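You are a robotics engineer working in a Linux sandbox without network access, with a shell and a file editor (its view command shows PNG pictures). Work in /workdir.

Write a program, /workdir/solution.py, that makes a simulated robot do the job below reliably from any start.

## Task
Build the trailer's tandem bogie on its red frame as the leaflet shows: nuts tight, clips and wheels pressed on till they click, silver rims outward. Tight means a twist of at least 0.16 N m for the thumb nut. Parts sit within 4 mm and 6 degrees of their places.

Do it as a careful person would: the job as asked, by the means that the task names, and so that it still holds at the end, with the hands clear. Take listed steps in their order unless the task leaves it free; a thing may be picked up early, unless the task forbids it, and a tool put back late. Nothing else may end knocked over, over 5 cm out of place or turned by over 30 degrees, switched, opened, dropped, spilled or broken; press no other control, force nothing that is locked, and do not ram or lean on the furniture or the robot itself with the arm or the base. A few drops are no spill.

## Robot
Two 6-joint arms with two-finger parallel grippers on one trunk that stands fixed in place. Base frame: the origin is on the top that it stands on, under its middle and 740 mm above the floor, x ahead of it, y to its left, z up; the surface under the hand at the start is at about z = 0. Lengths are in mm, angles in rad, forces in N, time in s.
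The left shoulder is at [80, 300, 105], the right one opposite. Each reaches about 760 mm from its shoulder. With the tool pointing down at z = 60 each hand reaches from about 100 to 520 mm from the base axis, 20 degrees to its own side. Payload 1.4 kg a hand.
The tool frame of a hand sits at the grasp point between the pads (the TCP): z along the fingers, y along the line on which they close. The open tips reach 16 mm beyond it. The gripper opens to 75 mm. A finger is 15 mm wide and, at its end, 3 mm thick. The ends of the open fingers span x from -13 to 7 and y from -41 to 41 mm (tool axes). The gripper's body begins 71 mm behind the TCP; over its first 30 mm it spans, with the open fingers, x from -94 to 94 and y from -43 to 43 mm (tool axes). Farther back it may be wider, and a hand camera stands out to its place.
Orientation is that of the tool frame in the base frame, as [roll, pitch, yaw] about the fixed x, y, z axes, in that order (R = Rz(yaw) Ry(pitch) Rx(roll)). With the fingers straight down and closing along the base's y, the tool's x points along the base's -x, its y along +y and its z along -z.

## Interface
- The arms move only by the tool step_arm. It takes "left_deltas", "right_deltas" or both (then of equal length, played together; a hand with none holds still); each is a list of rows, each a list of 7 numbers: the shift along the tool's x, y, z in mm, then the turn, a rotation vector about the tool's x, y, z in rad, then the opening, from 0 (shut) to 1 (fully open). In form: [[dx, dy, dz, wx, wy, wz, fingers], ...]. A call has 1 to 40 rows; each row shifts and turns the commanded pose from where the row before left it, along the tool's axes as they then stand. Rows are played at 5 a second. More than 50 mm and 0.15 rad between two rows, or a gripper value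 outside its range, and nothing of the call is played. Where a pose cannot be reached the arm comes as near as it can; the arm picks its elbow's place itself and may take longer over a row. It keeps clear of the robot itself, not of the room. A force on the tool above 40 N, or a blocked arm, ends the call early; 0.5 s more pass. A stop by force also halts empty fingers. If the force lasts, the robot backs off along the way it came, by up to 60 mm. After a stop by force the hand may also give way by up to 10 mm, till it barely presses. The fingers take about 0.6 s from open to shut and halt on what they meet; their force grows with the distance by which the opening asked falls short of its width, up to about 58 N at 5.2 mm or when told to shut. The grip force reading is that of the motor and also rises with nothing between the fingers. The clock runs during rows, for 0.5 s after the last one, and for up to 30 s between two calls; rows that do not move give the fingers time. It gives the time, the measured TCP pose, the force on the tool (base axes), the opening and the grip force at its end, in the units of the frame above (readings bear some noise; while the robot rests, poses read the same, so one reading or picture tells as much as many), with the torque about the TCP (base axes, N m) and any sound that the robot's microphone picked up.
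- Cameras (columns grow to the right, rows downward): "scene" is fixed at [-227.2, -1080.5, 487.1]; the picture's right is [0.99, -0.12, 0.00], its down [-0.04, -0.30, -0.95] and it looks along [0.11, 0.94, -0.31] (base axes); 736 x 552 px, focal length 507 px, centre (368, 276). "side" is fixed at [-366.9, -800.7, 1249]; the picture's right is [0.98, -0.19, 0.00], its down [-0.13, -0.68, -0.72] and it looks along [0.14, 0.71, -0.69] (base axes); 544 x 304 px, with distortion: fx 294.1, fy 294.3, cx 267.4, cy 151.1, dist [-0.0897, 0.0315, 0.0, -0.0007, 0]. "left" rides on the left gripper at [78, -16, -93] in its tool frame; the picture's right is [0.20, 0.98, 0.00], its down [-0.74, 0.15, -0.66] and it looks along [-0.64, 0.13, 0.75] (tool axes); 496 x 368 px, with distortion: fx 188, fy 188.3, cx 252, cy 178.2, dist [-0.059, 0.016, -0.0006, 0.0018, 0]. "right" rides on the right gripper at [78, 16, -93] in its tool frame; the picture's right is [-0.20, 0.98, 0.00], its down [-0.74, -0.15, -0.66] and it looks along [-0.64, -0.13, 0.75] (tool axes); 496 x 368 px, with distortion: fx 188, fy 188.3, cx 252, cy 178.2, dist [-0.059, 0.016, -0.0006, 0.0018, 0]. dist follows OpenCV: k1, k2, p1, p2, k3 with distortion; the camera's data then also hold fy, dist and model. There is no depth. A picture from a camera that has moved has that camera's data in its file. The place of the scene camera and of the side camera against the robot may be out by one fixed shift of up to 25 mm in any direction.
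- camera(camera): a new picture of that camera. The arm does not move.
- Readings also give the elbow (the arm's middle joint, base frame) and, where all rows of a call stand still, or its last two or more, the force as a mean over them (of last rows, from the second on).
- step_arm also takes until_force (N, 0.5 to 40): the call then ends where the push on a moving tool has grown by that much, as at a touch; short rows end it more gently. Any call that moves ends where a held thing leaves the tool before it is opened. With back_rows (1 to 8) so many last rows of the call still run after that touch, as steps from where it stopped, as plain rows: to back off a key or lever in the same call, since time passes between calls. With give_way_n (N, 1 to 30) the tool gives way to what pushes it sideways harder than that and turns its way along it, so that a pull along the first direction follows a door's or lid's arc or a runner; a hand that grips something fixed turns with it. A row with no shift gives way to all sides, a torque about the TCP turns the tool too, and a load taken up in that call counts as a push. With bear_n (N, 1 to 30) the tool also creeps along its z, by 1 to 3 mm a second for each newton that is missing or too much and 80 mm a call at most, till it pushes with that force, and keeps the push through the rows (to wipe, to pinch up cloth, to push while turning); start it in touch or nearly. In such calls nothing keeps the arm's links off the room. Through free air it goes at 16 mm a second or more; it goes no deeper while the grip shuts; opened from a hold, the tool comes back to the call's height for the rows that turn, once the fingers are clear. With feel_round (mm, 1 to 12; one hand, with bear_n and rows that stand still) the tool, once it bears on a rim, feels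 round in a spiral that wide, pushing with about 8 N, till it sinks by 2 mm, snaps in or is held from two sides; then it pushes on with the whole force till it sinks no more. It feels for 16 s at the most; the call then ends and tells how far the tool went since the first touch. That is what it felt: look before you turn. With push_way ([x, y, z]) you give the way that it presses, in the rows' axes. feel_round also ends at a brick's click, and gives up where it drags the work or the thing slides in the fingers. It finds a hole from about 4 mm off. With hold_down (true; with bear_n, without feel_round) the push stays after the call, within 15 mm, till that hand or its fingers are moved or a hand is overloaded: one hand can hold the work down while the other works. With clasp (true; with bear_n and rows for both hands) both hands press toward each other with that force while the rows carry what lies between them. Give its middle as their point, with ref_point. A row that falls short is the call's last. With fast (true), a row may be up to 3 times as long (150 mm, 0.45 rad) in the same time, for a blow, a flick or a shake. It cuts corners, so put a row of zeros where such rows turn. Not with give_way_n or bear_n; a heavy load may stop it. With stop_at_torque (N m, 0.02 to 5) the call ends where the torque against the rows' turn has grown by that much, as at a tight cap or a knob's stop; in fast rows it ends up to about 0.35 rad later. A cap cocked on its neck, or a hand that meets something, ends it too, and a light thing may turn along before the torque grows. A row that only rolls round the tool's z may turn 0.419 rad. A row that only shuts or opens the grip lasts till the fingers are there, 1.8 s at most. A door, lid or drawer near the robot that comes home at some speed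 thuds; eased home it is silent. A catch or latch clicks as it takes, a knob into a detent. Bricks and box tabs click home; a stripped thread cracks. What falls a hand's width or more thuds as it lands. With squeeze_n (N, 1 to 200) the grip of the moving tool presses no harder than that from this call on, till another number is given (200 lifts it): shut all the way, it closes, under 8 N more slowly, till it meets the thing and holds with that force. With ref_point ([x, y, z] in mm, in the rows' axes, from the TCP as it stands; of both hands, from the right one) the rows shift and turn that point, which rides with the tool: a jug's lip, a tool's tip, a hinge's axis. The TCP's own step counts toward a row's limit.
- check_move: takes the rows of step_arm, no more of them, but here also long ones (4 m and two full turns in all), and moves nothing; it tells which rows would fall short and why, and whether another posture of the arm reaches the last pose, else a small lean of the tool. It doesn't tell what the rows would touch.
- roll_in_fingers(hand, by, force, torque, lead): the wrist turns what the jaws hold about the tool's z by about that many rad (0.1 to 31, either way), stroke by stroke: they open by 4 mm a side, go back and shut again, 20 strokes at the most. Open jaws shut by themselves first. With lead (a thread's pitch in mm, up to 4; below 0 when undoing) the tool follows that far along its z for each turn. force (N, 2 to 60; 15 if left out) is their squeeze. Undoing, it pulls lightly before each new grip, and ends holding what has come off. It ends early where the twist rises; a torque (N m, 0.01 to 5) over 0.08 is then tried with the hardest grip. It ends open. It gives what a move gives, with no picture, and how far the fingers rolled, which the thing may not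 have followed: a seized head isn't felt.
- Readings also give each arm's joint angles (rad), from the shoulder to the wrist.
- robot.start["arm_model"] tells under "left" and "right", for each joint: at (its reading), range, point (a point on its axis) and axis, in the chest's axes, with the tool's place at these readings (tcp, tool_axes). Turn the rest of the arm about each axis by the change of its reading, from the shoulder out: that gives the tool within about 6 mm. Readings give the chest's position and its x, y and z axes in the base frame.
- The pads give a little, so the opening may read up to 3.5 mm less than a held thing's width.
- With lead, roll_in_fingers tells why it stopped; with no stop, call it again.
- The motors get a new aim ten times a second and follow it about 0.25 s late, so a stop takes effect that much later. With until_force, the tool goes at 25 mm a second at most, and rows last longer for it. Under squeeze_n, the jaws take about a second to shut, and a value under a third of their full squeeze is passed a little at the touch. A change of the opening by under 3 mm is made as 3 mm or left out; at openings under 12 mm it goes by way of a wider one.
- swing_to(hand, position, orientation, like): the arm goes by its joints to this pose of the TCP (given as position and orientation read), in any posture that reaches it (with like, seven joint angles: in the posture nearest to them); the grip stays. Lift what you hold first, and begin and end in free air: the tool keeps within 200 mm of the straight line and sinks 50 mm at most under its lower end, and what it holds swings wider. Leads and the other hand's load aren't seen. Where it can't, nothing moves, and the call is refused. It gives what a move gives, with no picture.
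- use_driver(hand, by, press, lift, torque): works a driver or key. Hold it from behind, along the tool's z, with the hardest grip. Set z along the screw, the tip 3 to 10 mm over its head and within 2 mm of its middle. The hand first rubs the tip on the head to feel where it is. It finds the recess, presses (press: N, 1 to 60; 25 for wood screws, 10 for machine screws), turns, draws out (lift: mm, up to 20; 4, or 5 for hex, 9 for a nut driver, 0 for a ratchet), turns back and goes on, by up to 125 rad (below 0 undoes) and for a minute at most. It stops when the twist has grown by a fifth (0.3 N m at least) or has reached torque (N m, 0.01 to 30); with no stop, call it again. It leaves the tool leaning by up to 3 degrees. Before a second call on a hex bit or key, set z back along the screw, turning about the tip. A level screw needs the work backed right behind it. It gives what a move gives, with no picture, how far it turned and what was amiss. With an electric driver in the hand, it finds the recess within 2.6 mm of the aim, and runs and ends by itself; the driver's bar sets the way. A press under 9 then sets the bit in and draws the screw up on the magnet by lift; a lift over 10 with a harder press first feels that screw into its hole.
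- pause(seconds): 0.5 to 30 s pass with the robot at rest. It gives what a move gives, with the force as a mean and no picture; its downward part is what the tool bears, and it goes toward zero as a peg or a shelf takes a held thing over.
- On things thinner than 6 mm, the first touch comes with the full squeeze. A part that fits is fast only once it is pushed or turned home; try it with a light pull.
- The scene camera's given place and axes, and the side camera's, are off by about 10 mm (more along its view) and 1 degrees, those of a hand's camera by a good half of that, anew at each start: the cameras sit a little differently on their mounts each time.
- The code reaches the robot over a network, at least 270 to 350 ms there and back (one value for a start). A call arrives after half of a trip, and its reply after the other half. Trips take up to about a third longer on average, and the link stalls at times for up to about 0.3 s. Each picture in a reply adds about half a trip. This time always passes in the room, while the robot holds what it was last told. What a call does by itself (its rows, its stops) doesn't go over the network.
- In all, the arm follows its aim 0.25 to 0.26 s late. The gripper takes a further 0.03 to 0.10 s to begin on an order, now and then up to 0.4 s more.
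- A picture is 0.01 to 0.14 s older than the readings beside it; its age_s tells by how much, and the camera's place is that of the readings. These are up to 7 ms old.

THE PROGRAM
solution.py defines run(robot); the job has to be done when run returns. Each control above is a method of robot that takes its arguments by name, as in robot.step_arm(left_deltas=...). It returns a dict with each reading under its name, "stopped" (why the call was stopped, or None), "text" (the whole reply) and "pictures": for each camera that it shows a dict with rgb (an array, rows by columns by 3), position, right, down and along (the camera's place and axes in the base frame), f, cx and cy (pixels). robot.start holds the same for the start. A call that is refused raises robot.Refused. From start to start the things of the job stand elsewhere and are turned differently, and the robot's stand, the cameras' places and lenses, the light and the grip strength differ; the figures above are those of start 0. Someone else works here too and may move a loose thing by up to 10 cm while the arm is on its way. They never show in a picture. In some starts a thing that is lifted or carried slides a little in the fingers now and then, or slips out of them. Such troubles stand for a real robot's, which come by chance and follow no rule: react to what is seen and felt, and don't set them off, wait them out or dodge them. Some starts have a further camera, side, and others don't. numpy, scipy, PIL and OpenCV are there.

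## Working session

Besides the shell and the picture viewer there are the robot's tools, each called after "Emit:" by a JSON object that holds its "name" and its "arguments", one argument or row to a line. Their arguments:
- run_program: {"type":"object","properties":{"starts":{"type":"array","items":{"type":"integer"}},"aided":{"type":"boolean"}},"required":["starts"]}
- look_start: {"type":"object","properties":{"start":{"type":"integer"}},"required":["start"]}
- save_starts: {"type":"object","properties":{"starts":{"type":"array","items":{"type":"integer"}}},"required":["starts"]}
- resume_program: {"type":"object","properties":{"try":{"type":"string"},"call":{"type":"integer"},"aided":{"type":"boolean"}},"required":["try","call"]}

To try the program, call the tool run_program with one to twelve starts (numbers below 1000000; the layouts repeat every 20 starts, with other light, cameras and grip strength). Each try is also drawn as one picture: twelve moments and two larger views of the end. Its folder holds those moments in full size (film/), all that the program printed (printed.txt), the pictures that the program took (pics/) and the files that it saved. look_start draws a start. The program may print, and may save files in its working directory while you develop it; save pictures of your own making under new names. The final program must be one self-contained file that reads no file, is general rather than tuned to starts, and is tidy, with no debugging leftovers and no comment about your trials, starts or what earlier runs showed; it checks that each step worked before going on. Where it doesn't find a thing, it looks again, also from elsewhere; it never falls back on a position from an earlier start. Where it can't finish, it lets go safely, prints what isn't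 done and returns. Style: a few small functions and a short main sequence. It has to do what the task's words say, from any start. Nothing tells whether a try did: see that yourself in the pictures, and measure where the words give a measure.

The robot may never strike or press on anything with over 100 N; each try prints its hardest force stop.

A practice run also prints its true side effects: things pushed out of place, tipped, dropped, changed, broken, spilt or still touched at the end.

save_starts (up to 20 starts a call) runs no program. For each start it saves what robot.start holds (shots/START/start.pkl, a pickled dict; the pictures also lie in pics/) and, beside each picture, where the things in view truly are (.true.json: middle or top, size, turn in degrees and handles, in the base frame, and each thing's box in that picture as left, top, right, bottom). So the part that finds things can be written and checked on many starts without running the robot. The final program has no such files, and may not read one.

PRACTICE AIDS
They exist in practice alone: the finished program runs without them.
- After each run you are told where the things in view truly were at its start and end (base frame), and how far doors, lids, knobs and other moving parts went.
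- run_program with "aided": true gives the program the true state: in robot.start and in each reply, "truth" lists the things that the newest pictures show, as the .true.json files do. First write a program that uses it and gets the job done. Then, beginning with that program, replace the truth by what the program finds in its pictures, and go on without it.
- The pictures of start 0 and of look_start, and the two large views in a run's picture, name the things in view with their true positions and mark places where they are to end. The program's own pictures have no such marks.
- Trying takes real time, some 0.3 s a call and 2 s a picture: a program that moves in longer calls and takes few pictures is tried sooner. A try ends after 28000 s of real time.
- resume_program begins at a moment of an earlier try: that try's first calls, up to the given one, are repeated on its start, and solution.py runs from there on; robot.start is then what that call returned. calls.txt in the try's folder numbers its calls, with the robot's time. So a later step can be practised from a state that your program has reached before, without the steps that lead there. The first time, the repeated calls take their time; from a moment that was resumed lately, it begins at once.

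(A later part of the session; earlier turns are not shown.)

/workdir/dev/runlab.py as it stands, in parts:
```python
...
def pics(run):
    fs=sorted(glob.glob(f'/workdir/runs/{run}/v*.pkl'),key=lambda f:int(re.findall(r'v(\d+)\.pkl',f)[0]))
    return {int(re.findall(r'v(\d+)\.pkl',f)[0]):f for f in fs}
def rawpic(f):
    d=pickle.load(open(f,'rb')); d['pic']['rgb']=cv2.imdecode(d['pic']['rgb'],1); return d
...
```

```bash
cd /workdir && grep -v '^\[[0-9]*\]\.' runs/032_start0/log.txt | cut -c1-200 | grep -v " frame 0\.[678]\|checkpoint"
```

```text
[475] choose axle [[4.7, 1.0], [0.6, 0.2]] stops 0
[480] inspect axle right (444.5,-171.7,22.4 yaw -4 z [-0.08, -1.0, -0.0]) 0.67 [-0.5  0.1 -0.6]
[480] choose axle [[4.7, 1.0], [0.6, 0.2]] stops 0
[484] hover axle 0.65 [-0.  -0.4  0.6] [0.2 0.1 0.2] (444.4,-172.8,34.3 yaw -94 z [0.01, 0.17, -0.98])
[493] gripped 0.6 9.2 [0.3 0.  0.8]
[502] load 0.62 0.42 [ 0.2 -0.  -0. ] [ 0.  -0.3 -0. ] 9.2
[512] led in axle 0 0 0.0 [0.2 0.1 0. ] [-3.0, -3.7, 1.1] (346.8,-4.5,69.7 yaw -88 z [-0.01, 0.17, -0.98])
[516] SEATED axle 0 0.41 [-0.   0.6 -1.3] [ 0.  -0.6  0.1]
[516] choose axle [[1.0]] stops 0
[520] STOP ['right hand out of reach, approached as far as the arm can: row 7 (row 7: joint 4 at its end (1 is at the shoulder); short by 13.0 mm and 0.0 rad)']
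[520] TROUBLE the arm fell short
[521] choose axle [[1.0]] stops 0
[521] route 35 54.0
[525] inspect axle right (236.6,-310.5,16.2 yaw -91 z [-1.0, 0.02, -0.0]) 0.73 [-0.2 -0.3  0.7]
[525] choose axle [[1.0]] stops 0
[528] hover axle 0.63 [ 0.1 -0.5  0.2] [-0.1 -0.1 -0. ] (237.6,-310.6,28.2 yaw 179 z [0.0, -0.0, -1.0])
[534] gripped 0.0 9.2 [-0.  0.  0.]
[540] load 0.56 0.43 [ 0.4 -0.1 -0.4] [ 0.2 -0.1  0.1] 9.2
[553] led in axle 1 0 -0.1 [-0.1  0.1 -0.1] [0.4, 1.0, -0.2] (243.0,-6.0,67.9 yaw -88 z [-0.01, 0.01, -1.0])
[557] SEATED axle 1 0.52 [ 0.1  0.1 -0.1] [-0.  -1.4  0.1]
[557] choose clip [[60.0, 60.0, 60.0, 15.2], [17.8, 14.4, 12.4, 8.7], [8.7, 7.8, 5.8, 5.3], [12.3, 11.7, 60.0, 32.7]] stops 0
[559] route 33 33.0
[563] inspect clip left (275.8,457.4,6.2 yaw -56 z [0.0, 0.0, 1.0]) 0.74 [-1.7  0.4  0.3]
[563] choose clip [[60.0, 60.0, 60.0, 14.9], [17.5, 14.1, 12.1, 8.4], [8.4, 7.5, 5.5, 5.0], [12.0, 11.4, 60.0, 32.4]] stops 0
[569] hover clip 0.78 [ 0.5  0.1 -0.1] [ 0.2 -0.1  0.8] (275.2,458.3,19.2 yaw 124 z [0.1, -0.14, -0.98])
[576] gripped -0.8 23.1 [3.1 0.  1.1]
[576] drop inf 16.5 (150.0,-120.0,7.5 yaw 0 z [0.0, 0.0, 1.0]) 0.0
[579] load 0.78 0.75 [ 0.2  0.1 -0.4] [-0.  -1.8 -0. ] 23.1
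[592] choose clip [[60.0, 60.0, 60.0, 14.9], [17.5, 14.1, 12.1, 8.4], [6.4, 4.7, 5.5, 5.0], [12.0, 11.4, 60.0, 32.4]] stops 0
[592] route 22 56.0
[598] inspect clip right (154.5,-121.8,5.7 yaw 3 z [-0.0, 0.0, 1.0]) 0.75 [-1.  -1.3 -1.8]
[598] choose clip [[60.0, 60.0, 60.0, 15.2], [17.8, 14.4, 12.4, 8.7], [6.1, 4.4, 5.8, 5.3], [12.3, 11.7, 60.0, 32.7]] stops 0
[601] hover clip 0.8 [ 0.1 -0.5 -0.1] [-0.1  0.  -0.4] (155.5,-121.8,18.7 yaw -177 z [0.0, -0.0, -1.0])
[618] gripped 1.6 23.5 [2.8 0.  1.4]
[622] load 0.27 0.69 [ 8.5 -0.1  2. ] [ 0.1  0.4 -0.1] 23.1
[624] load 0.73 0.72 [-0.2 -0.2  0.4] [ 0.1  0.1 -0.1] 23.1
[639] led in clip 1 0 1.1 [0.  0.2 1.1] [-2.6, -3.5, -0.4] (242.7,-29.0,76.6 yaw -88 z [-0.01, 0.02, -1.0])
[639] press 6 1.1 [0.  0.2] [ 0.2 -0.1  0.1] [-2.6, -3.5, -0.4] 
[640] press 9 -0.2 [-0.9 -0.1] [-0.1  0.4  0.2] [-1.6, -3.0, 0.8] 
[641] press 12 -0.6 [-0.9  0. ] [-0.1  0.4  0.1] [-0.4, -1.0, 4.3] 
[642] press 15 -1.6 [-0.9 -0. ] [-0.1  0.4  0.2] [1.4, 0.1, 10.0] 
[643] press 18 -2.1 [-1.2  0.1] [-0.2  0.4  0. ] [0.5, 0.6, 11.9] 
[644] press 21 -2.8 [-1.4 -0. ] [-0.2  0.5 -0. ] [-1.2, -0.5, 14.8] 
[645] press 24 -3.4 [-1.6  0.1] [-0.2  0.4 -0.2] [0.8, 0.7, 16.5] 
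[646] press 27 -4.5 [-2. -0.] [-0.5  0.4 -0.5] [-1.8, -0.8, 20.9] 
[647] press 30 -5.1 [-2.2 -0.3] [-0.6  0.5 -0.5] [-0.6, -0.7, 23.4] 
[648] press 33 -6.8 [-3.1 -1.7] [-0.8  0.6 -0.4] [-0.9, -0.3, 25.6] 
[649] press 36 -10.1 [-3.4 -2.1] [-1.2  0.7 -0.5] [-1.1, 1.2, 30.3] 
[650] press 39 -10.8 [-3.4 -2.7] [-1.   0.5 -0.6] [-1.7, -1.1, 32.8] 
[651] press 39 -11.1 [-3.3 -2.7] [-1.   0.5 -0.4] [-2.2, -0.7, 35.9] 
[652] press 39 -11.2 [-3.3 -2.6] [-1.   0.5 -0.4] [-1.4, -0.6, 34.6] 
[653] TROUBLE the clip doesn't snap
[659] load 0.76 0.74 [-0.3 -0.1  0.4] [ 0.1 -0.8 -0. ] 23.1
[674] led in clip 1 0 0.7 [-0.2  0.5  0.7] [1.2, 0.7, 3.3] (242.2,-30.1,76.2 yaw -88 z [-0.01, 0.0, -1.0])
[674] press 6 0.7 [-0.2  0.5] [ 0.1 -0.   0. ] [1.2, 0.7, 3.3] 
[675] press 9 0.6 [-0.7  0.8] [0.1 0.1 0. ] [0.4, -0.2, 2.9] 
[676] press 12 -0.6 [-0.9  0.8] [0.1 0.2 0.2] [0.1, -2.2, 3.6] 
[677] press 15 -1.3 [-1.2  1.2] [0.1 0.3 0.2] [1.7, 0.7, 7.6] 
[678] press 18 -2.5 [-1.3  1. ] [0.1 0.3 0.2] [1.7, 0.7, 12.2] 
[679] press 21 -3.3 [-1.4  1. ] [-0.   0.3 -0.1] [0.3, 0.3, 15.2] 
[680] press 24 -4.0 [-1.5  0.9] [-0.   0.2 -0.1] [-0.1, 1.4, 19.2] 
[681] press 27 -4.6 [-1.5  0.9] [-0.1  0.2 -0.1] [0.0, -1.0, 18.5] 
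[682] press 30 -5.3 [-1.8  0.7] [-0.2  0.2 -0.2] [0.5, 1.0, 24.6] 
[683] press 33 -6.5 [-2.1  0. ] [-0.4  0.2 -0.2] [-0.7, -1.6, 26.0] 
[684] press 36 -8.7 [-2.6 -0.9] [-0.7  0.4 -0.2] [0.0, 1.9, 29.3] 
[685] press 39 -10.5 [-2.7 -1.5] [-0.7  0.3 -0.3] [-0.7, 1.2, 32.0] 
[686] press 39 -10.8 [-3. -1.] [-0.7  0.4 -0.3] [-1.8, -0.8, 35.2] 
[687] press 39 -10.9 [-3.  -1.1] [-0.7  0.4 -0.3] [-1.1, 0.6, 34.8] 
[688] TROUBLE the clip doesn't snap
[690] drop 21.6 20.4 (150.0,-120.0,7.5 yaw 0 z [0.0, 0.0, 1.0]) 0.0
[692] load 0.81 0.76 [-0.2 -0.1  0.5] [ 0.2 -0.3 -0.2] 23.1
[711] STOP ['stopped in row 1 (right hand): the force on the tool passed its limit at 42 N (the readings are from after the stop); the commanded pose is now the measured one']
[711] TROUBLE stopped in row 1 (right hand): the force on the tool passed its limit at 42 N (the readings are from after the stop); the commanded pose is now the measured one
[713] drop 21.8 20.4 (150.0,-120.0,7.5 yaw 80 z [0.0, 0.0, 1.0]) 0.0
[715] load 0.7 0.7 [-0.2 -0.   0.3] [ 0.2 -1.2 -0.1] 23.1
[724] choose clip [[60.0, 60.0, 60.0, 14.8], [18.9, 15.2, 7.7, 9.0], [10.2, 8.7, 2.0, 5.5], [13.5, 12.6, 28.2, 60.0]] stops 0
[727] route 45 45.0
[732] inspect clip left (217.9,424.1,5.8 yaw 34 z [0.0, -0.0, 1.0]) 0.8 [-2.   1.6 -0.7]
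[732] choose clip [[60.0, 60.0, 60.0, 14.5], [13.1, 9.4, 2.7, 6.2], [9.9, 8.4, 1.7, 5.2], [13.2, 12.3, 27.9, 60.0]] stops 0
[738] hover clip 0.77 [ 0.6  0.4 -0.2] [-0.   0.1  0.3] (217.0,423.5,18.8 yaw -146 z [0.14, 0.1, -0.98])
[745] gripped -0.2 23.1 [-6.7  0.   0.6]
[745] drop inf 13.7 (290.0,120.0,7.5 yaw 0 z [0.0, 0.0, 1.0]) 0.0
[748] load 0.59 0.45 [1.  0.1 0.2] [0.  2.2 0. ] 23.1
[758] choose clip [[60.0, 60.0, 60.0, 14.5], [7.6, 8.4, 1.7, 5.2], [9.9, 8.4, 1.7, 5.2], [13.2, 12.3, 27.9, 60.0]] stops 0
[761] STOP ['left hand out of reach, approached as far as the arm can: row 13 (row 13: the arm would meet the other arm; short by 2.0 mm and 0.087 rad)']
[761] TROUBLE the arm fell short
[762] choose clip [[60.0, 60.0, 60.0, 14.5], [7.6, 8.4, 1.7, 5.2], [9.9, 8.4, 1.7, 5.2], [13.2, 12.3, 27.9, 60.0]] stops 0
[763] STOP ['left hand out of reach, approached as far as the arm can: row 1 (row 1: the arm would meet the other arm; short by 18.0 mm and 0.122 rad)']
[763] TROUBLE the arm fell short
[764] choose clip [[60.0, 60.0, 60.0, 14.5], [7.6, 8.4, 1.7, 5.2], [9.9, 8.4, 1.7, 5.2], [13.2, 12.3, 27.9, 60.0]] stops 0
[768] inspect clip left (146.8,-125.2,7.5 yaw -99 z [0.0, 0.0, 1.0]) 0.76 [1.3 2.  0. ]
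[768] choose clip [[60.0, 60.0, 60.0, 14.5], [7.6, 8.4, 1.7, 5.2], [9.9, 8.4, 1.7, 5.2], [13.2, 12.3, 27.9, 60.0]] stops 0
[776] hover clip 0.77 [-0.4 -0.2 -0.1] [-0.1 -0.1 -0. ] (147.0,-124.1,20.5 yaw 81 z [-0.03, -0.17, -0.98])
[785] gripped -0.9 23.1 [1.2 0.  1.4]
[789] load 0.67 0.6 [ 0.2  0.2 -0.3] [ 0.   2.4 -0. ] 23.1
[800] led in clip 2 0 0.2 [0.  0.8 0.2] [-3.4, 3.2, -0.6] (345.2,32.2,75.0 yaw 92 z [0.01, -0.23, -0.97])
[800] press 6 0.2 [0.  0.8] [ 0.3 -0.  -0.1] [-3.4, 3.2, -0.6] 
[801] press 9 -0.3 [-0.2  0.8] [ 0.3  0.1 -0.3] [-2.0, 3.0, 2.8] 
[802] press 12 -1.1 [-0.3  1. ] [ 0.5  0.3 -0.4] [-1.4, 2.5, 5.6] 
[803] press 15 -1.6 [-0.5  0.9] [ 0.6  0.5 -0.6] [-1.9, 1.3, 9.1] 
[804] press 18 -2.0 [-0.6  1. ] [ 0.6  0.5 -0.6] [0.0, 0.1, 10.7] 
[805] press 21 -2.5 [-0.6  1. ] [ 0.7  0.6 -0.8] [-1.6, 0.5, 14.8] 
[806] press 24 -2.7 [-0.5  1. ] [ 0.8  0.6 -0.8] [1.0, -0.4, 18.7] 
[807] press 27 -3.1 [-0.9  1. ] [ 0.9  0.9 -0.9] [-1.5, -0.3, 20.7] 
[808] HEARD snap
[808] press 30 -5.4 [-1.8  1.7] [ 1.   1.1 -0.8] [-0.6, -1.3, 22.4] snap
[812] SEATED clip 2 0.82 [ 0.5  0.3 -0.6] [ 0.3 -0.3 -0.6]
[812] choose clip [[60.0, 60.0, 13.0], [8.1, 8.9, 4.3], [12.4, 12.8, 60.0]] stops 0
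[812] route 22 56.0
[816] route 27 23.0
[818] inspect clip right (286.6,122.1,7.0 yaw 2 z [-0.0, 0.0, 1.0]) 0.82 [-1.4  1.3 -0.5]
[818] choose clip [[60.0, 60.0, 13.3], [7.8, 9.2, 4.6], [12.7, 13.1, 60.0]] stops 0
[822] hover clip 0.65 [-0.  -0.7  0.1] [-0.1  0.  -0.7] (283.4,122.0,19.6 yaw -178 z [0.34, 0.01, -0.94])
[829] gripped -0.9 23.1 [-3.7  0.  -0.4]
[829] drop inf 18.9 (180.0,110.0,7.5 yaw 0 z [0.0, 0.0, 1.0]) 0.0
[832] load 0.47 0.49 [-0.1 -0.2 -0.4] [ 0.1  0.8 -0.1] 23.1
[844] choose clip [[60.0, 60.0, 13.3], [6.5, 9.2, 4.6], [12.7, 13.1, 60.0]] stops 0
[850] inspect clip right (177.4,108.6,6.7 yaw -179 z [-0.0, 0.0, 1.0]) 0.85 [-2.5 -1.6 -0.8]
[850] choose clip [[60.0, 60.0, 13.3], [6.5, 9.2, 4.6], [12.7, 13.1, 60.0]] stops 0
[857] hover clip 0.79 [ 0.4 -0.4 -0.2] [-0.1  0.1 -0.9] (176.3,108.6,19.7 yaw -179 z [0.17, 0.0, -0.98])
[864] gripped -1.5 23.1 [-0.3  0.  -1.1]
[870] load 0.72 0.64 [ 0.2 -0.1 -0.7] [ 0.  -2.1 -0. ] 23.1
[883] led in clip 0 0 2.3 [-1.5 -1.2  2.3] [-0.5, 0.0, 7.8] (348.1,-38.0,71.3 yaw -88 z [-0.0, 0.14, -0.99])
[883] press 6 2.3 [-1.5 -1.2] [-0.1  0.  -0. ] [-0.5, 0.0, 7.8] 
[884] press 9 2.0 [-2.2 -1.5] [-0.2  0.3 -0.1] [-0.1, 0.9, 7.5] 
[885] press 12 1.2 [-1.7 -1.5] [-0.2  0.3 -0.1] [-0.9, 0.5, 12.6] 
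[886] press 15 0.5 [-1.9 -1.7] [-0.2  0.3 -0.1] [0.5, 0.6, 14.8] 
[887] press 18 -0.5 [-2.  -1.6] [-0.1  0.3  0. ] [0.3, 2.0, 20.2] 
[888] press 21 -0.9 [-1.9 -1.7] [-0.2  0.3  0. ] [-0.2, 0.0, 18.4] 
[889] press 24 -3.2 [-3.  -2.4] [-0.3  0.6  0.1] [-0.7, 0.7, 24.0] 
[890] press 27 -5.3 [-3.  -2.6] [-0.4  0.7  0.1] [0.0, 0.2, 25.9] 
[891] press 30 -8.2 [-3.2 -2.9] [-0.6  0.8  0.1] [0.1, 0.6, 28.1] 
[892] press 33 -9.1 [-3.2 -3.2] [-0.2  0.3  0.1] [-2.7, -1.2, 31.3] 
[893] press 36 -9.6 [-3.2 -3.1] [-0.2  0.3 -0. ] [-2.2, -0.9, 34.5] 
[894] STOP ['stopped in row 1 (right hand): the arm was blocked; the commanded pose is now the measured one']
[894] TROUBLE stopped in row 1 (right hand): the arm was blocked; the commanded pose is now the measured one
[902] load 0.71 0.73 [ 0.2 -0.  -0.4] [ 0.1  0.  -0. ] 23.1
[912] led in clip 0 0 -0.7 [-0.9 -0.3 -0.7] [1.4, 0.9, 5.2] (348.8,-37.9,71.0 yaw -88 z [-0.01, 0.14, -0.99])
[912] press 6 -0.7 [-0.9 -0.3] [-0.   0.1 -0. ] [1.4, 0.9, 5.2] 
[913] press 9 -2.4 [-0.7  0. ] [-0.1  0.2 -0. ] [0.9, -0.7, 10.6] 
[914] press 12 -3.6 [-0.6  0.1] [-0.1  0.2  0. ] [0.0, -1.3, 12.4] 
[915] press 15 -4.3 [-0.7  0. ] [0.  0.3 0.4] [0.3, 0.1, 17.0] 
[916] press 18 -4.8 [-1.   0.1] [-0.   0.5  0.4] [1.3, -0.1, 19.9] 
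[917] press 21 -6.4 [-2.  -0.4] [-0.   0.6  0.5] [3.0, 1.3, 22.8] 
[918] press 24 -7.3 [-2.2 -0.5] [-0.1  0.8  0.4] [1.2, -1.5, 24.0] 
[919] press 27 -9.5 [-2.9 -0.5] [-0.2  1.1  0.5] [3.3, 0.9, 29.3] 
[920] press 30 -12.4 [-3.5 -0.6] [-0.1  1.3  0.5] [4.5, 1.8, 32.3] 
[921] press 33 -12.9 [-4.  -0.7] [0.1 1.4 0.5] [1.5, -1.4, 34.3] 
[922] press 36 -13.4 [-4.1 -0.7] [0.1 1.6 0.6] [3.0, 1.5, 37.0] 
[923] STOP ['stopped in row 1 (right hand): the force on the tool passed its limit at 41 N (the readings are from after the stop); the commanded pose is now the measured one']
[923] TROUBLE stopped in row 1 (right hand): the force on the tool passed its limit at 41 N (the readings are from after the stop); the commanded pose is now the measured one
[925] drop 21.4 20.7 (180.0,110.0,7.5 yaw 0 z [0.0, 0.0, 1.0]) 0.0
[928] load 0.67 0.52 [-0.2  0.  -0.1] [-0.   0.2  0.1] 23.3
[943] choose clip [[60.0, 60.0, 16.1], [8.9, 8.8, 6.3], [12.4, 12.6, 33.8]] stops 0
[946] route 4 30.0
[951] inspect clip left (178.7,110.3,6.0 yaw 179 z [-0.0, 0.0, 1.0]) 0.76 [ 0.3  1.9 -1.5]
[951] choose clip [[60.0, 60.0, 15.8], [8.6, 8.5, 6.0], [12.1, 12.3, 33.5]] stops 0
[954] hover clip 0.77 [ 0.7  0.1 -0. ] [0.  0.  0.3] (177.6,110.3,19.0 yaw 179 z [0.17, -0.0, -0.98])
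[960] gripped 0.0 23.3 [-0.5  0.  -0.4]
[969] load 0.68 0.69 [ 0.2  0.1 -0.6] [ 0.  -3.4 -0. ] 23.3
[981] led in clip 1 0 6.0 [-0.3 -0.3 -0.4] [0.3, 0.6, 1.4] (243.6,-39.8,77.7 yaw 92 z [0.0, -0.11, -0.99])
[981] press 6 -0.4 [-0.3 -0.3] [ 0.3  0.2 -0.2] [0.3, 0.6, 1.4] 
[982] press 9 -3.0 [-1.7 -0.2] [ 0.6  0.6 -0.6] [-0.8, 3.2, 0.7] 
[983] press 12 -6.4 [-2.  -0.4] [ 1.   0.6 -0.8] [1.4, -0.5, 4.0] 
[984] press 15 -7.2 [-2.4 -0.2] [ 1.2  0.6 -0.8] [1.5, -0.7, 8.6] 
[985] press 18 -8.3 [-2.5 -0.1] [ 1.   0.6 -0.9] [1.5, -1.3, 14.2] 
[986] press 21 -8.8 [-2.8 -0.2] [ 1.1  0.5 -0.9] [0.6, -1.2, 15.6] 
[987] press 24 -9.3 [-3.2 -0.2] [ 0.8  0.4 -1. ] [0.3, 0.7, 17.4] 
[988] HEARD pop
[988] press 27 -11.3 [-3.1  0.4] [ 1.2  0.2 -1. ] [-0.1, -0.8, 20.6] pop
[989] press 30 -11.9 [-2.9  0.7] [ 1.3 -0.3 -0.9] [-0.8, 1.4, 22.4] 
[990] press 33 -13.7 [-2.9  1.2] [ 1.5 -0.3 -0.8] [-1.7, 3.5, 24.8] 
[991] press 36 -16.5 [-3.7  2.5] [ 1.9 -0.2 -0.8] [-0.3, -0.3, 29.3] 
[992] press 39 -18.6 [-3.9  2.8] [ 2.1 -0.1 -0.8] [-0.9, 0.9, 30.2] 
[993] press 39 -19.3 [-4.1  2.6] [ 2.1 -0.1 -0.7] [-0.8, -1.2, 36.0] 
[994] press 39 -19.5 [-4.4  2.6] [ 2.1 -0.2 -0.7] [-1.5, 0.9, 34.4] 
[995] TROUBLE the clip doesn't snap
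[997] drop inf 20.7 (290.0,120.0,7.5 yaw 0 z [0.0, 0.0, 1.0]) 0.0
[999] load 0.61 0.47 [ 0.1 -0.   0.1] [-0.   0.1 -0. ] 23.3
[1010] choose clip [[60.0, 60.0, 60.0], [8.2, 9.0, 1.6], [11.8, 13.8, 27.8]] stops 0
[1014] inspect clip left (292.6,115.8,6.1 yaw 1 z [0.0, 0.0, 1.0]) 0.86 [ 0.9 -1.  -1.4]
[1014] choose clip [[60.0, 60.0, 60.0], [8.2, 9.0, 1.6], [11.8, 13.8, 27.8]] stops 0
[1019] hover clip 0.75 [-0.4  1.  -0.3] [ 0.1  0.2 -0.2] (291.5,115.8,19.1 yaw -179 z [0.17, 0.0, -0.98])
[1024] gripped -0.6 23.1 [ 0.2  0.  -0.7]
[1029] load 0.68 0.6 [-0.3  0.2 -0.2] [-0.1  2.4  0.1] 23.1
[1041] led in clip 3 0 0.3 [ 0.4 -1.3  0.3] [0.1, -1.8, 2.5] (241.8,31.0,72.4 yaw 92 z [0.0, -0.22, -0.98])
[1041] press 6 0.3 [ 0.4 -1.3] [-0.3 -0.2  0.1] [0.1, -1.8, 2.5] 
[1042] press 9 0.0 [-0.8 -2. ] [-0.4  0.1 -0.9] [-0.5, 1.3, 2.3] 
[1043] press 12 -0.3 [-1.  -2.1] [-0.1  0.1 -0.9] [-2.1, 2.3, 4.3] 
[1044] press 15 -0.7 [-1.4 -1.9] [-0.   0.3 -0.9] [0.1, 0.5, 9.6] 
[1045] press 18 -1.2 [-1.2 -1.7] [ 0.1  0.3 -0.9] [-1.0, -0.4, 11.2] 
[1046] press 21 -1.5 [-1.6 -1.9] [ 0.2  0.3 -1. ] [0.6, -0.4, 15.8] 
[1047] press 24 -1.9 [-2. -2.] [ 0.2  0.3 -1.1] [0.1, 2.0, 17.9] 
[1048] press 27 -2.5 [-2.  -1.9] [ 0.4  0.4 -1.2] [-1.5, 2.5, 21.9] 
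[1049] HEARD snap
[1049] press 30 -4.1 [-2.5 -1.7] [ 0.7  0.4 -1.2] [-1.1, 0.2, 24.2] snap
[1053] SEATED clip 3 0.78 [-0.  -0.   0.7] [ 0.   0.3 -0.4]
[1053] choose clip [[60.0, 60.0], [13.2, 13.1]] stops 0
[1057] inspect clip left (596.0,336.7,10.5 yaw 139 z [-0.05, -0.08, 1.0]) 0.69 [-0.   0.8  3.9]
[1057] choose clip [[23.3, 22.5], [17.9, 17.8]] stops 720
[1065] hover clip 0.28 [-0.5 -0.8  0. ] [-0.1  0.1  1. ] (590.3,340.4,21.4 yaw 134 z [0.52, -0.36, -0.77])
[1065] TROUBLE the clip has moved
[1067] choose clip [[23.3, 22.5], [25.9, 25.8]] stops 720
[1068] route 28 74.0
[1073] inspect clip left (312.8,318.0,4.2 yaw 146 z [0.0, 0.0, 1.0]) 0.84 [-0.2  0.5 -1.3]
< truncated lines 207-242 >
...1.7  1.5  0.3] [-0.6, 0.7, 30.3] 
[1178] press 30 -4.8 [-7.  -6.1] [-1.8  1.6  0.3] [-1.8, -1.5, 31.6] 
[1179] press 33 -5.1 [-7.  -6.5] [-1.8  1.5  0.3] [-1.0, 0.6, 36.4] 
[1180] press 36 -5.5 [-7.3 -6.9] [-1.8  1.5  0.4] [-1.4, -0.4, 38.5] 
[1181] STOP ['stopped in row 1 (right hand): the force on the tool passed its limit at 40 N (the readings are from after the stop); the commanded pose is now the measured one']
[1181] TROUBLE stopped in row 1 (right hand): the force on the tool passed its limit at 40 N (the readings are from after the stop); the commanded pose is now the measured one
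[1183] drop 25.7 22.8 (180.0,110.0,7.5 yaw 0 z [0.0, 0.0, 1.0]) 0.0
[1186] load 0.6 0.48 [0.1 0.1 0.1] [0.  0.3 0. ] 23.1
[1198] choose clip [[8.1, 10.8], [24.4, 25.8]] stops 0
[1201] route 10 32.0
[1205] inspect clip left (177.3,107.3,5.7 yaw -0 z [0.0, 0.0, 1.0]) 0.83 [-0.4  1.7 -1.8]
[1205] choose clip [[7.8, 10.7], [24.1, 25.5]] stops 0
[1210] hover clip 0.68 [0.8 0.3 0.2] [ 0.  -0.1  0.1] (174.1,107.3,18.4 yaw 180 z [0.34, -0.0, -0.94])
[1217] gripped 0.0 23.1 [0.2 0.  0.3]
[1226] load 0.63 0.63 [ 0.1  0.2 -0.3] [0.  3.2 0.1] 23.1
[1234] led in clip 0 0 0.4 [ 1.1 -1.8 -2.5] [4.2, -3.7, 2.5] (346.7,-32.7,75.3 yaw 92 z [0.01, -0.39, -0.92])
[1234] press 6 -2.5 [ 1.1 -1.8] [ 0.1 -0.2  0. ] [4.2, -3.7, 2.5] 
[1235] press 9 -3.8 [ 0.2 -2.6] [ 0.8 -0.9 -0.9] [2.9, -0.5, 6.2] 
[1236] press 12 -5.1 [-0.2 -2.5] [ 1.  -0.9 -0.9] [0.3, 2.0, 8.0] 
[1237] press 15 -6.2 [-0.3 -2.4] [ 1.1 -0.8 -1. ] [-1.2, 2.8, 11.6] 
[1238] press 18 -6.9 [-0.8 -2. ] [ 1.  -1.1 -1.1] [0.3, 2.5, 15.7] 
[1239] HEARD pop
[1239] press 21 -8.8 [-0.9 -2. ] [ 1.3 -0.8 -1. ] [2.0, 0.6, 18.2] pop
[1240] press 24 -10.6 [-2.2 -0.2] [ 1.6 -0.6 -1. ] [2.8, 0.9, 22.2] 
[1241] press 27 -11.7 [-2.7 -0. ] [ 1.6 -0.5 -1. ] [1.8, 1.0, 26.6] 
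[1242] press 30 -16.5 [-3.9  0.7] [ 1.9 -0.1 -1. ] [4.4, -0.8, 28.8] 
[1243] press 33 -17.2 [-3.9  1. ] [ 1.9 -0.2 -0.8] [4.5, 0.4, 33.2] 
[1244] press 36 -17.9 [-4.2  1.4] [ 2.  -0.1 -0.7] [4.8, 0.3, 34.8] 
[1245] press 39 -6.2 [-0.6 -2.5] [ 0.3 -1.3 -0.6] [-0.4, 2.5, 5.3] 
[1246] press 39 -5.7 [-0.6 -1.9] [ 1.  -0.7 -0.6] [-0.4, 0.6, 4.5] 
[1247] press 39 -5.6 [-0.6 -1.9] [ 1.  -0.7 -0.6] [-1.4, 2.3, 3.3] 
[1248] TROUBLE the clip doesn't snap
[1249] drop 17.1 23.7 (290.0,120.0,7.5 yaw 160 z [0.0, 0.0, 1.0]) 0.0
[1257] load 0.62 0.62 [ 0.2  0.  -0.4] [-0. -0. -0.] 23.1
[1266] led in clip 0 0 28.8 [-0.4 -2.7 25.7] [-0.1, 0.4, -0.1] (346.9,-32.3,75.6 yaw 92 z [0.01, -0.4, -0.92])
[1274] load 0.68 0.68 [ 0.   0.  -0.1] [ 0.  -0.2 -0. ] 23.1
[1283] led in clip 0 1 39.0 [ 3.5 -3.9 35.9] [-4.6, 4.4, -2.9] (347.5,-32.3,76.0 yaw 92 z [0.02, -0.39, -0.92])
[1291] load 0.64 0.64 [ 0.  -0.  -0.1] [-0.  -0.1 -0. ] 23.1
[1300] led in clip 0 2 41.2 [ 1.4 -1.9 38. ] [-3.6, 2.8, -1.7] (347.9,-32.5,75.6 yaw 92 z [0.02, -0.39, -0.92])
[1308] load 0.67 0.66 [ 0.  -0.  -0.1] [-0.  -0.2 -0. ] 23.1
[1317] led in clip 0 3 20.7 [ 0.7 -1.6 17.6] [0.2, 1.7, -0.6] (347.9,-32.3,75.8 yaw 92 z [0.02, -0.39, -0.92])
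[1325] load 0.67 0.67 [ 0.1  0.1 -0.1] [-0.1 -0.1  0. ] 23.1
[1334] led in clip 0 4 17.3 [ 1.  -2.7 14.2] [-1.0, 0.4, -1.1] (347.3,-32.7,76.0 yaw 92 z [0.01, -0.39, -0.92])
[1342] load 0.66 0.65 [ 0.2  0.1 -0.2] [-0.   0.3 -0. ] 23.1
[1355] led in clip 0 5 19.7 [-0.7 -1.  16.5] [1.9, -2.7, 0.5] (347.4,-32.9,75.8 yaw 92 z [0.01, -0.39, -0.92])
[1356] TROUBLE the clip doesn't go on
[1357] drop inf 23.7 (290.0,120.0,7.5 yaw 160 z [0.0, 0.0, 1.0]) 0.0
[1359] load 0.64 0.42 [ 0.  -0.1  0. ] [-0.  -1.3 -0. ] 23.1
[1377] choose clip [[60.0, 60.0], [25.6, 24.0]] stops 720
[1380] route 23 62.0
[1382] inspect clip left (596.5,335.0,6.8 yaw 137 z [-0.05, -0.02, 1.0]) 0.59 [ 0.4 -1.7 -3.7]
[1382] choose clip [[60.0, 60.0], [22.1, 20.5]] stops 720
[1390] hover clip 0.58 [ 0.3 -0.3  0.1] [0.1 0.  1.9] (590.8,339.5,18.7 yaw 135 z [0.51, -0.42, -0.75])
[1398] gripped 0.6 23.3 [1.5 0.  0.9]
[1407] load 0.66 0.62 [ 0.9  0.3 -0.2] [0.  1.7 0. ] 23.1
[1420] led in clip 1 0 12.8 [ 1.8 -2.5 12.8] [0.2, -0.5, 1.4] (242.7,-32.7,74.2 yaw 92 z [0.02, -0.67, -0.74])
[1428] load 0.67 0.6 [ 0.2  0.2 -0.3] [0.1 1.3 0. ] 23.1
[1440] led in clip 1 1 20.3 [ 2.3 -0.4 20.3] [-1.5, 1.8, -2.1] (242.6,-32.6,74.5 yaw 92 z [0.02, -0.69, -0.72])
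[1448] load 0.67 0.59 [ 0.   0.  -0.1] [ 0.   0.4 -0. ] 23.1
[1463] led in clip 1 2 16.0 [ 2.5 -3.3 16. ] [-1.5, 2.9, -1.4] (242.0,-33.0,73.7 yaw 92 z [0.02, -0.69, -0.72])
[1471] load 0.69 0.61 [ 0.1 -0.  -0.1] [ 0.  -0.4 -0. ] 23.1
[1480] led in clip 1 3 21.9 [-1.2  1.2 21.9] [-0.4, 0.5, -1.1] (242.2,-33.0,74.2 yaw 92 z [0.02, -0.69, -0.73])
[1487] load 0.67 0.64 [ 0.  -0.1 -0. ] [-0.   0.4 -0. ] 23.1
[1510] led in clip 1 4 1.4 [ 1.2 -1.9  1.4] [-0.1, 0.3, -0.2] (242.6,-33.1,74.1 yaw 92 z [0.02, -0.69, -0.72])
[1510] press 6 1.4 [ 1.2 -1.9] [-0.4 -0.6  0.1] [-0.1, 0.3, -0.2] 
[1511] press 9 57.7 [ 16.8 -20.6] [-11.9 -10.2  -0.2] [1.0, 0.4, 0.2] 
[1512] press 12 89.0 [2.6 2.1] [-8.8 -8.3 -0.1] [-0.3, -0.2, -2.8] 
[1513] press 15 103.3 [-4.3 15.3] [-5.9 -6.9  0.4] [0.7, -0.6, -2.9] 
[1514] press 18 105.6 [-8.2 25.5] [-2.8 -5.6  0.9] [-0.8, 0.0, -1.8] 
[1515] press 21 98.4 [-11.6  33.5] [ 0.1 -4.2  1.2] [-1.1, 0.5, -1.7] 
[1516] press 24 86.0 [-10.9  37.1] [ 2.6 -3.4  1.7] [0.7, -0.6, 2.4] 
[1517] press 27 59.6 [-14.2  43.9] [ 6.3 -1.1  1.8] [-0.4, 0.2, 2.4] 
[1518] press 30 20.5 [-14.8  50.2] [10.   0.5  2.2] [0.8, -1.0, 1.8] 
[1519] press 33 6.1 [-11.5  45.2] [ 8.5 -0.2  2.3] [-4.2, 6.8, 20.9] 
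[1520] press 36 1.9 [-11.6  45.1] [8.7 0.  2.5] [-5.9, 10.2, 30.0] 
[1521] press 39 0.1 [-12.2  45.1] [9.  0.5 2.5] [-7.8, 13.9, 32.3] 
[1522] STOP ['stopped in row 1 (left hand): the force on the tool passed its limit at 40 N (the readings are from after the stop); the commanded pose is now the measured one']
[1522] TROUBLE stopped in row 1 (left hand): the force on the tool passed its limit at 40 N (the readings are from after the stop); the commanded pose is now the measured one
[1524] drop 23.4 31.3 (280.0,130.0,7.5 yaw 0 z [0.0, 0.0, 1.0]) 1.0
[1533] load 0.7 0.67 [-0.1  0.1 -0.2] [-0.1 -0.2  0. ] 23.1
[1542] led in clip 1 0 -0.1 [ 0.2 -0.5 -0.1] [1.1, -3.0, 2.5] (242.0,-33.2,73.9 yaw 92 z [0.02, -0.69, -0.73])
[1542] press 6 -0.1 [ 0.2 -0.5] [-0.2  0.   0. ] [1.1, -3.0, 2.5] 
[1543] press 9 -2.5 [-1.1  0.3] [ 0.   0.1 -0.1] [0.8, -1.4, 6.1] 
[1544] press 12 -4.5 [-2.1  0.3] [ 0.   0.1 -0.2] [0.1, -1.8, 11.0] 
[1545] press 15 -6.6 [-2.4  1.7] [ 0.4  0.  -0.4] [-1.9, 1.2, 14.1] 
[1546] press 18 -8.0 [-3.   2.5] [ 0.5  0.1 -0.4] [-1.6, 1.5, 19.4] 
[1547] press 21 -13.6 [-4.1  4.6] [ 1.2  0.5 -0.4] [-1.5, 0.3, 21.4] 
[1548] press 24 -14.7 [-5.3  4.8] [ 1.2  0.4 -0.7] [-3.3, 3.6, 26.0] 
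[1549] press 27 -15.5 [-6.   4.8] [ 1.4  0.4 -0.7] [-3.0, 5.0, 28.2] 
[1550] press 30 -15.9 [-6.2  5.2] [ 1.4  0.3 -0.8] [-1.9, 0.6, 33.5] 
[1551] press 33 -16.6 [-6.9  5.3] [ 1.6  0.3 -0.9] [-2.5, 1.5, 36.2] 
[1552] STOP ['stopped in row 1 (left hand): the force on the tool passed its limit at 40 N (the readings are from after the stop); the commanded pose is now the measured one']
[1552] TROUBLE stopped in row 1 (left hand): the force on the tool passed its limit at 40 N (the readings are from after the stop); the commanded pose is now the measured one
[1554] drop 29.1 29.1 (280.0,130.0,7.5 yaw 0 z [0.0, 0.0, 1.0]) 1.0
[1557] load 0.6 0.65 [ 2.  -0.2  0.9] [-0.1  1.6 -0.1] 23.1
[1566] choose clip [[60.0, 60.0], [9.8, 15.4]] stops 0
[1570] inspect clip left (273.9,141.3,5.5 yaw 174 z [0.0, 0.0, 1.0]) 0.79 [-1.1  7.1 -2. ]
[1570] choose clip [[60.0, 60.0], [10.3, 15.4]] stops 0
[1575] hover clip 0.5 [1.1 0.2 0. ] [ 0.2 -0.1  2.4] (267.0,142.0,17.8 yaw 174 z [0.64, -0.07, -0.77])
[1582] gripped 0.1 23.1 [-1.1  0.   0.9]
[1591] load 0.63 0.53 [ 0.3  0.3 -0.4] [-0.   1.6  0. ] 23.1
[1600] led in clip 0 0 -2.2 [-0.  -0.2 -2.2] [-0.3, 1.5, 4.4] (346.8,-27.8,72.1 yaw 92 z [0.02, -0.67, -0.75])
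[1600] press 6 -2.2 [-0.  -0.2] [ 0.2 -0.   0.1] [-0.3, 1.5, 4.4] 
[1601] press 9 -4.7 [0.3 0.8] [0.7 0.  0.1] [1.6, -0.2, 8.2] 
[1602] press 12 -5.9 [-0.6  1.1] [0.6 0.1 0.1] [0.5, 0.8, 12.2] 
[1603] press 15 -6.8 [-1.6  1.8] [0.7 0.4 0.3] [2.4, -0.4, 17.5] 
[1604] press 18 -7.8 [-2.2  2.2] [0.8 0.6 0.4] [1.5, 1.1, 18.0] 
[1605] press 21 -10.3 [-3.8  3.6] [1.2 1.1 0.5] [3.2, 1.1, 22.3] 
[1606] press 24 -14.9 [-4.7  4.1] [1.5 1.6 0.5] [2.7, 0.3, 24.5] 
[1607] press 27 -16.3 [-5.9  4. ] [1.1 1.8 0.6] [3.7, 0.3, 31.2] 
[1608] press 30 -17.0 [-6.8  4.3] [0.8 2.  0.8] [3.1, -0.3, 32.5] 
[1609] press 33 -18.0 [-7.2  4.4] [0.8 2.3 1. ] [-0.2, 2.2, 34.2] 
[1610] press 36 -3.3 [-0.5 -3.7] [-2.1  0.2  0.3] [-2.4, 3.5, 4.9] 
[1611] press 39 -2.7 [-1.1  0.6] [-0.6  0.3  0.3] [-0.9, 0.5, 3.8] 
[1612] press 39 -3.8 [-0.9  2. ] [0.2 0.4 0.2] [0.5, 0.3, 6.0] 
[1613] press 39 -3.8 [-1.   1.7] [0.  0.4 0.2] [1.2, -1.9, 6.0] 
[1614] TROUBLE the clip doesn't snap
[1615] drop 17.6 31.9 (280.0,130.0,7.5 yaw 0 z [0.0, 0.0, 1.0]) 1.0
[1623] load 0.6 0.56 [-0.2  0.  -0.1] [ 0.   0.6 -0.1] 23.1
[1632] led in clip 0 0 28.7 [ 2.2 -2.6 28.7] [-0.3, 0.4, -0.5] (347.6,-27.6,72.8 yaw 92 z [0.03, -0.67, -0.74])
[1640] load 0.57 0.62 [ 0.3  0.1 -0.2] [ 0.   0.2 -0.1] 23.1
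[1649] led in clip 0 1 44.2 [ 4.6 -0.8 44.2] [-4.3, 2.9, -2.1] (347.5,-28.2,71.7 yaw 92 z [0.02, -0.67, -0.74])
[1657] load 0.59 0.56 [-0.  -0.1  0.1] [-0.  -0.6 -0. ] 23.1
[1666] led in clip 0 2 19.3 [ 0.6 -2.7 19.3] [-0.1, 0.2, -0.4] (347.1,-27.9,72.2 yaw 92 z [0.01, -0.67, -0.74])
[1674] load 0.58 0.59 [-0.1  0.   0. ] [-0.   0.4 -0. ] 23.1
[1684] led in clip 0 3 17.8 [ 1.  -1.6 17.8] [-0.6, 1.3, -0.8] (347.0,-27.4,71.9 yaw 92 z [0.01, -0.67, -0.74])
[1692] load 0.6 0.56 [ 0.2  0.  -0. ] [-0.   0.5 -0. ] 23.1
[1702] led in clip 0 4 24.3 [ 4.3 -2.1 24.3] [0.7, -1.0, -1.3] (346.5,-28.5,71.6 yaw 92 z [0.02, -0.67, -0.74])
[1707] load 0.67 0.64 [ 0.1  0.1 -0.3] [-0.1 -0.  -0. ] 23.1
[1716] led in clip 0 5 49.8 [ 3.8 -3.7 49.8] [-2.2, 0.7, -1.8] (347.1,-27.3,72.3 yaw 92 z [0.02, -0.68, -0.73])
[1717] TROUBLE the clip doesn't go on
[1718] drop inf 35.4 (180.0,110.0,7.5 yaw 0 z [0.0, 0.0, 1.0]) 1.0
[1720] load 0.64 0.72 [ 2.3 -0.1  0.6] [-0.1  1.4 -0. ] 23.1
[1732] choose clip [[60.0, 60.0], [60.0, 60.0]] stops 720
[1732] slanted inf Grip(width=np.float64(29.0), mounts=False, slant=np.float64(-0.7853981633974483))
[1732] TROUBLE no grip on the clip
[1734] choose clip [[60.0, 60.0], [60.0, 60.0]] stops 720
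[1734] slanted inf Grip(width=np.float64(29.0), mounts=False, slant=np.float64(-0.7853981633974483))
[1734] TROUBLE no grip on the clip
[1735] STOP ['left hand out of reach, approached as far as the arm can: row 4 (row 4: joint 2 at its end (1 is at the shoulder); short by 5.0 mm and 0.07 rad)']
[1735] choose clip [[60.0, 60.0], [60.0, 60.0]] stops 720
[1735] slanted inf Grip(width=np.float64(29.0), mounts=False, slant=np.float64(-0.7853981633974483))
[1735] TROUBLE no grip on the clip
[1736] choose clip [[60.0, 60.0], [60.0, 60.0]] stops 720
[1736] slanted inf Grip(width=np.float64(29.0), mounts=False, slant=np.float64(-0.7853981633974483))
[1736] TROUBLE no grip on the clip
[1737] choose clip [[60.0, 60.0], [60.0, 60.0]] stops 720
[1737] slanted inf Grip(width=np.float64(29.0), mounts=False, slant=np.float64(-0.7853981633974483))
[1737] TROUBLE no grip on the clip
[1738] choose clip [[60.0, 60.0], [60.0, 60.0]] stops 720
[1738] slanted inf Grip(width=np.float64(29.0), mounts=False, slant=np.float64(-0.7853981633974483))
[1738] TROUBLE no grip on the clip
[1740] choose clip [[60.0, 60.0], [60.0, 60.0]] stops 720
[1740] slanted inf Grip(width=np.float64(29.0), mounts=False, slant=np.float64(-0.7853981633974483))
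[1740] TROUBLE no grip on the clip
[1742] choose clip [[60.0, 60.0], [60.0, 60.0]] stops 720
[1742] slanted inf Grip(width=np.float64(29.0), mounts=False, slant=np.float64(-0.7853981633974483))
[1742] TROUBLE no grip on the clip
[1743] choose clip [[60.0, 60.0], [60.0, 60.0]] stops 720
[1743] slanted inf Grip(width=np.float64(29.0), mounts=False, slant=np.float64(-0.7853981633974483))
[1743] TROUBLE no grip on the clip
[1744] choose clip [[60.0, 60.0], [60.0, 60.0]] stops 720
[1744] slanted inf Grip(width=np.float64(29.0), mounts=False, slant=np.float64(-0.7853981633974483))
[1744] TROUBLE no grip on the clip
[1745] choose clip [[60.0, 60.0], [60.0, 60.0]] stops 720
[1745] slanted inf Grip(width=np.float64(29.0), mounts=False, slant=np.float64(-0.7853981633974483))
[1745] TROUBLE no grip on the clip
[1746] choose clip [[60.0, 60.0], [60.0, 60.0]] stops 720
[1746] slanted inf Grip(width=np.float64(29.0), mounts=False, slant=np.float64(-0.7853981633974483))
[1746] TROUBLE no grip on the clip
[1747] choose clip [[60.0, 60.0], [60.0, 60.0]] stops 720
[1747] slanted inf Grip(width=np.float64(29.0), mounts=False, slant=np.float64(-0.7853981633974483))
[1747] TROUBLE no grip on the clip
[1748] choose clip [[60.0, 60.0], [60.0, 60.0]] stops 720
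[1748] slanted inf Grip(width=np.float64(29.0), mounts=False, slant=np.float64(-0.7853981633974483))
[1748] TROUBLE no grip on the clip
[1749] choose clip [[60.0, 60.0], [60.0, 60.0]] stops 720
[1749] slanted inf Grip(width=np.float64(29.0), mounts=False, slant=np.float64(-0.7853981633974483))
[1749] TROUBLE no grip on the clip
[1750] choose clip [[60.0, 60.0], [60.0, 60.0]] stops 720
[1750] slanted inf Grip(width=np.float64(29.0), mounts=False, slant=np.float64(-0.7853981633974483))
[1750] TROUBLE no grip on the clip
[1751] choose clip [[60.0, 60.0], [60.0, 60.0]] stops 720
[1751] slanted inf Grip(width=np.float64(29.0), mounts=False, slant=np.float64(-0.7853981633974483))
[1751] TROUBLE no grip on the clip
[1752] choose clip [[60.0, 60.0], [60.0, 60.0]] stops 720
[1752] slanted inf Grip(width=np.float64(29.0), mounts=False, slant=np.float64(-0.7853981633974483))
[1752] TROUBLE no grip on the clip
[1753] choose clip [[60.0, 60.0], [60.0, 60.0]] stops 720
[1753] slanted inf Grip(width=np.float64(29.0), mounts=False, slant=np.float64(-0.7853981633974483))
[1753] TROUBLE no grip on the clip
[1754] choose clip [[60.0, 60.0], [60.0, 60.0]] stops 720
[1754] slanted inf Grip(width=np.float64(29.0), mounts=False, slant=np.float64(-0.7853981633974483))
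[1754] TROUBLE no grip on the clip
[1755] route 46 56.0
[1756] STOP ["left hand out of reach, approached as far as the arm can: row 4 (row 4: the arm can't take that pose from this posture; short by 20.0 mm and 0.052 rad)"]
[1756] Traceback (most recent call last):
  File "solution.py", line 1776, in run
    plain_run(robot)
    ~~~~~~~~~^^^^^^^
  File "solution.py", line 1688, in run
    bench.use(None)
    ~~~~~~~~~^^^^^^
  File "solution.py", line 1118, in use
    self.busy.follow(self.busy.route(room, mirrored(self.busy, PARK)))
    ~~~~~~~~~~~~~~~~^^^^^^^^^^^^^^^^^^^^^^^^^^^^^^^^^^^^^^^^^^^^^^^^^^
  File "solution.py", line 938, in follow
    self.command(aims, **options)
    ~~~~~~~~~~~~^^^^^^^^^^^^^^^^^
  File "solution.py", line 926, in command
    raise Trouble(reply["stopped"] or "the arm fell short")
<run_path>.Trouble: the arm fell short
```

```bash
cd /workdir/dev && python - <<'E'
from runlab import *
P=pics('032_start0'); print(list(P)[:40])
for c in list(P)[:30]:
    d=rawpic(P[c]); print(c,[(t['name'][-6:],t['centre'],t['yaw'],t['tilt']) for t in d['truth'] or [] if 'nut' in t['name'] or 'washer' in t['name'] and t['centre'][1]<0])
E
python runlab.py 032 502:n 516:n 557:n 622:n
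```

```text
[478, 480, 484, 502, 516, 519, 523, 525, 528, 540, 557, 561, 563, 569, 579, 595, 598, 601, 622, 624, 659, 692, 715, 729, 732, 738, 748, 760, 766, 768, 776, 789, 812, 815, 818, 822, 832, 847, 850, 857]
478 [('washer', [297.0, -40.0, 56.0], 53.0, 0), ('mb nut', [295.0, 28.0, 65.0], 48.0, 0), ('mb nut', [231.0, -14.0, 14.0], 167.0, 180)]
480 [('washer', [297.0, -40.0, 56.0], 53.0, 0), ('mb nut', [295.0, 28.0, 65.0], 48.0, 0), ('mb nut', [231.0, -14.0, 14.0], 167.0, 180)]
484 [('washer', [297.0, -40.0, 56.0], 53.0, 0), ('mb nut', [295.0, 28.0, 65.0], 48.0, 0), ('mb nut', [231.0, -14.0, 14.0], 167.0, 180)]
502 [('washer', [297.0, -40.0, 56.0], 53.0, 0), ('mb nut', [295.0, 28.0, 65.0], 48.0, 0), ('mb nut', [231.0, -14.0, 14.0], 167.0, 180)]
516 [('washer', [296.0, -40.0, 56.0], 53.0, 0), ('mb nut', [295.0, 28.0, 65.0], 48.0, 0), ('mb nut', [231.0, -14.0, 14.0], 167.0, 180)]
519 [('washer', [296.0, -40.0, 56.0], 53.0, 0), ('mb nut', [295.0, 28.0, 65.0], 48.0, 0), ('mb nut', [231.0, -14.0, 14.0], 167.0, 180)]
523 [('washer', [296.0, -40.0, 56.0], 53.0, 0), ('mb nut', [295.0, 28.0, 65.0], 48.0, 0), ('mb nut', [231.0, -14.0, 14.0], 167.0, 180)]
525 [('washer', [296.0, -40.0, 56.0], 53.0, 0), ('mb nut', [295.0, 28.0, 65.0], 48.0, 0), ('mb nut', [231.0, -14.0, 14.0], 167.0, 180)]
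528 [('washer', [296.0, -40.0, 56.0], 53.0, 0), ('mb nut', [295.0, 28.0, 65.0], 48.0, 0), ('mb nut', [231.0, -14.0, 14.0], 167.0, 180)]
540 [('washer', [296.0, -40.0, 56.0], 53.0, 0), ('mb nut', [295.0, 28.0, 65.0], 48.0, 0), ('mb nut', [231.0, -14.0, 14.0], 167.0, 180)]
557 [('washer', [297.0, -40.0, 56.0], 53.0, 0), ('mb nut', [295.0, 28.0, 65.0], 48.0, 0), ('mb nut', [231.0, -14.0, 14.0], 167.0, 180)]
561 [('washer', [297.0, -40.0, 56.0], 53.0, 0), ('mb nut', [295.0, 28.0, 65.0], 48.0, 0), ('mb nut', [231.0, -14.0, 14.0], 167.0, 180)]
563 [('washer', [297.0, -40.0, 56.0], 53.0, 0), ('mb nut', [295.0, 28.0, 65.0], 48.0, 0), ('mb nut', [231.0, -14.0, 14.0], 167.0, 180)]
569 [('washer', [297.0, -40.0, 56.0], 53.0, 0), ('mb nut', [295.0, 28.0, 65.0], 48.0, 0), ('mb nut', [231.0, -14.0, 14.0], 167.0, 180)]
579 [('washer', [297.0, -40.0, 56.0], 53.0, 0), ('mb nut', [295.0, 28.0, 65.0], 48.0, 0), ('mb nut', [231.0, -14.0, 14.0], 167.0, 180)]
595 [('washer', [297.0, -40.0, 56.0], 53.0, 0), ('mb nut', [295.0, 28.0, 65.0], 48.0, 0), ('mb nut', [231.0, -14.0, 14.0], 167.0, 180)]
598 [('washer', [297.0, -40.0, 56.0], 53.0, 0), ('mb nut', [295.0, 28.0, 65.0], 48.0, 0), ('mb nut', [231.0, -14.0, 14.0], 167.0, 180)]
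601 [('washer', [297.0, -40.0, 56.0], 53.0, 0), ('mb nut', [295.0, 28.0, 65.0], 48.0, 0), ('mb nut', [231.0, -14.0, 14.0], 167.0, 180)]
622 [('washer', [297.0, -40.0, 56.0], 53.0, 1), ('mb nut', [295.0, 28.0, 65.0], 48.0, 0), ('mb nut', [231.0, -14.0, 14.0], 167.0, 180)]
624 [('washer', [297.0, -40.0, 56.0], 53.0, 0), ('mb nut', [295.0, 28.0, 65.0], 48.0, 0), ('mb nut', [231.0, -14.0, 14.0], 167.0, 180)]
659 [('washer', [297.0, -40.0, 56.0], 54.0, 0), ('mb nut', [295.0, 28.0, 65.0], 48.0, 0), ('mb nut', [231.0, -14.0, 14.0], 167.0, 180)]
692 [('washer', [297.0, -40.0, 56.0], 53.0, 0), ('mb nut', [295.0, 28.0, 65.0], 48.0, 0), ('mb nut', [231.0, -14.0, 14.0], 167.0, 180)]
715 [('washer', [298.0, -40.0, 56.0], 52.0, 0), ('mb nut', [295.0, 28.0, 65.0], 49.0, 0), ('mb nut', [231.0, -13.0, 14.0], 167.0, 180)]
729 [('washer', [298.0, -40.0, 56.0], 52.0, 0), ('mb nut', [231.0, -13.0, 14.0], 167.0, 180)]
732 [('washer', [298.0, -40.0, 56.0], 52.0, 0), ('mb nut', [231.0, -13.0, 14.0], 167.0, 180)]
738 [('washer', [298.0, -40.0, 56.0], 52.0, 0), ('mb nut', [231.0, -13.0, 14.0], 167.0, 180)]
748 [('washer', [298.0, -40.0, 56.0], 52.0, 0), ('mb nut', [295.0, 28.0, 65.0], 49.0, 0), ('mb nut', [231.0, -13.0, 14.0], 167.0, 180)]
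760 [('washer', [298.0, -40.0, 56.0], 52.0, 0), ('mb nut', [231.0, -13.0, 14.0], 167.0, 180)]
766 [('washer', [298.0, -40.0, 56.0], 52.0, 0), ('mb nut', [231.0, -13.0, 14.0], 167.0, 180)]
768 [('washer', [298.0, -40.0, 56.0], 52.0, 0), ('mb nut', [231.0, -13.0, 14.0], 167.0, 180)]
```

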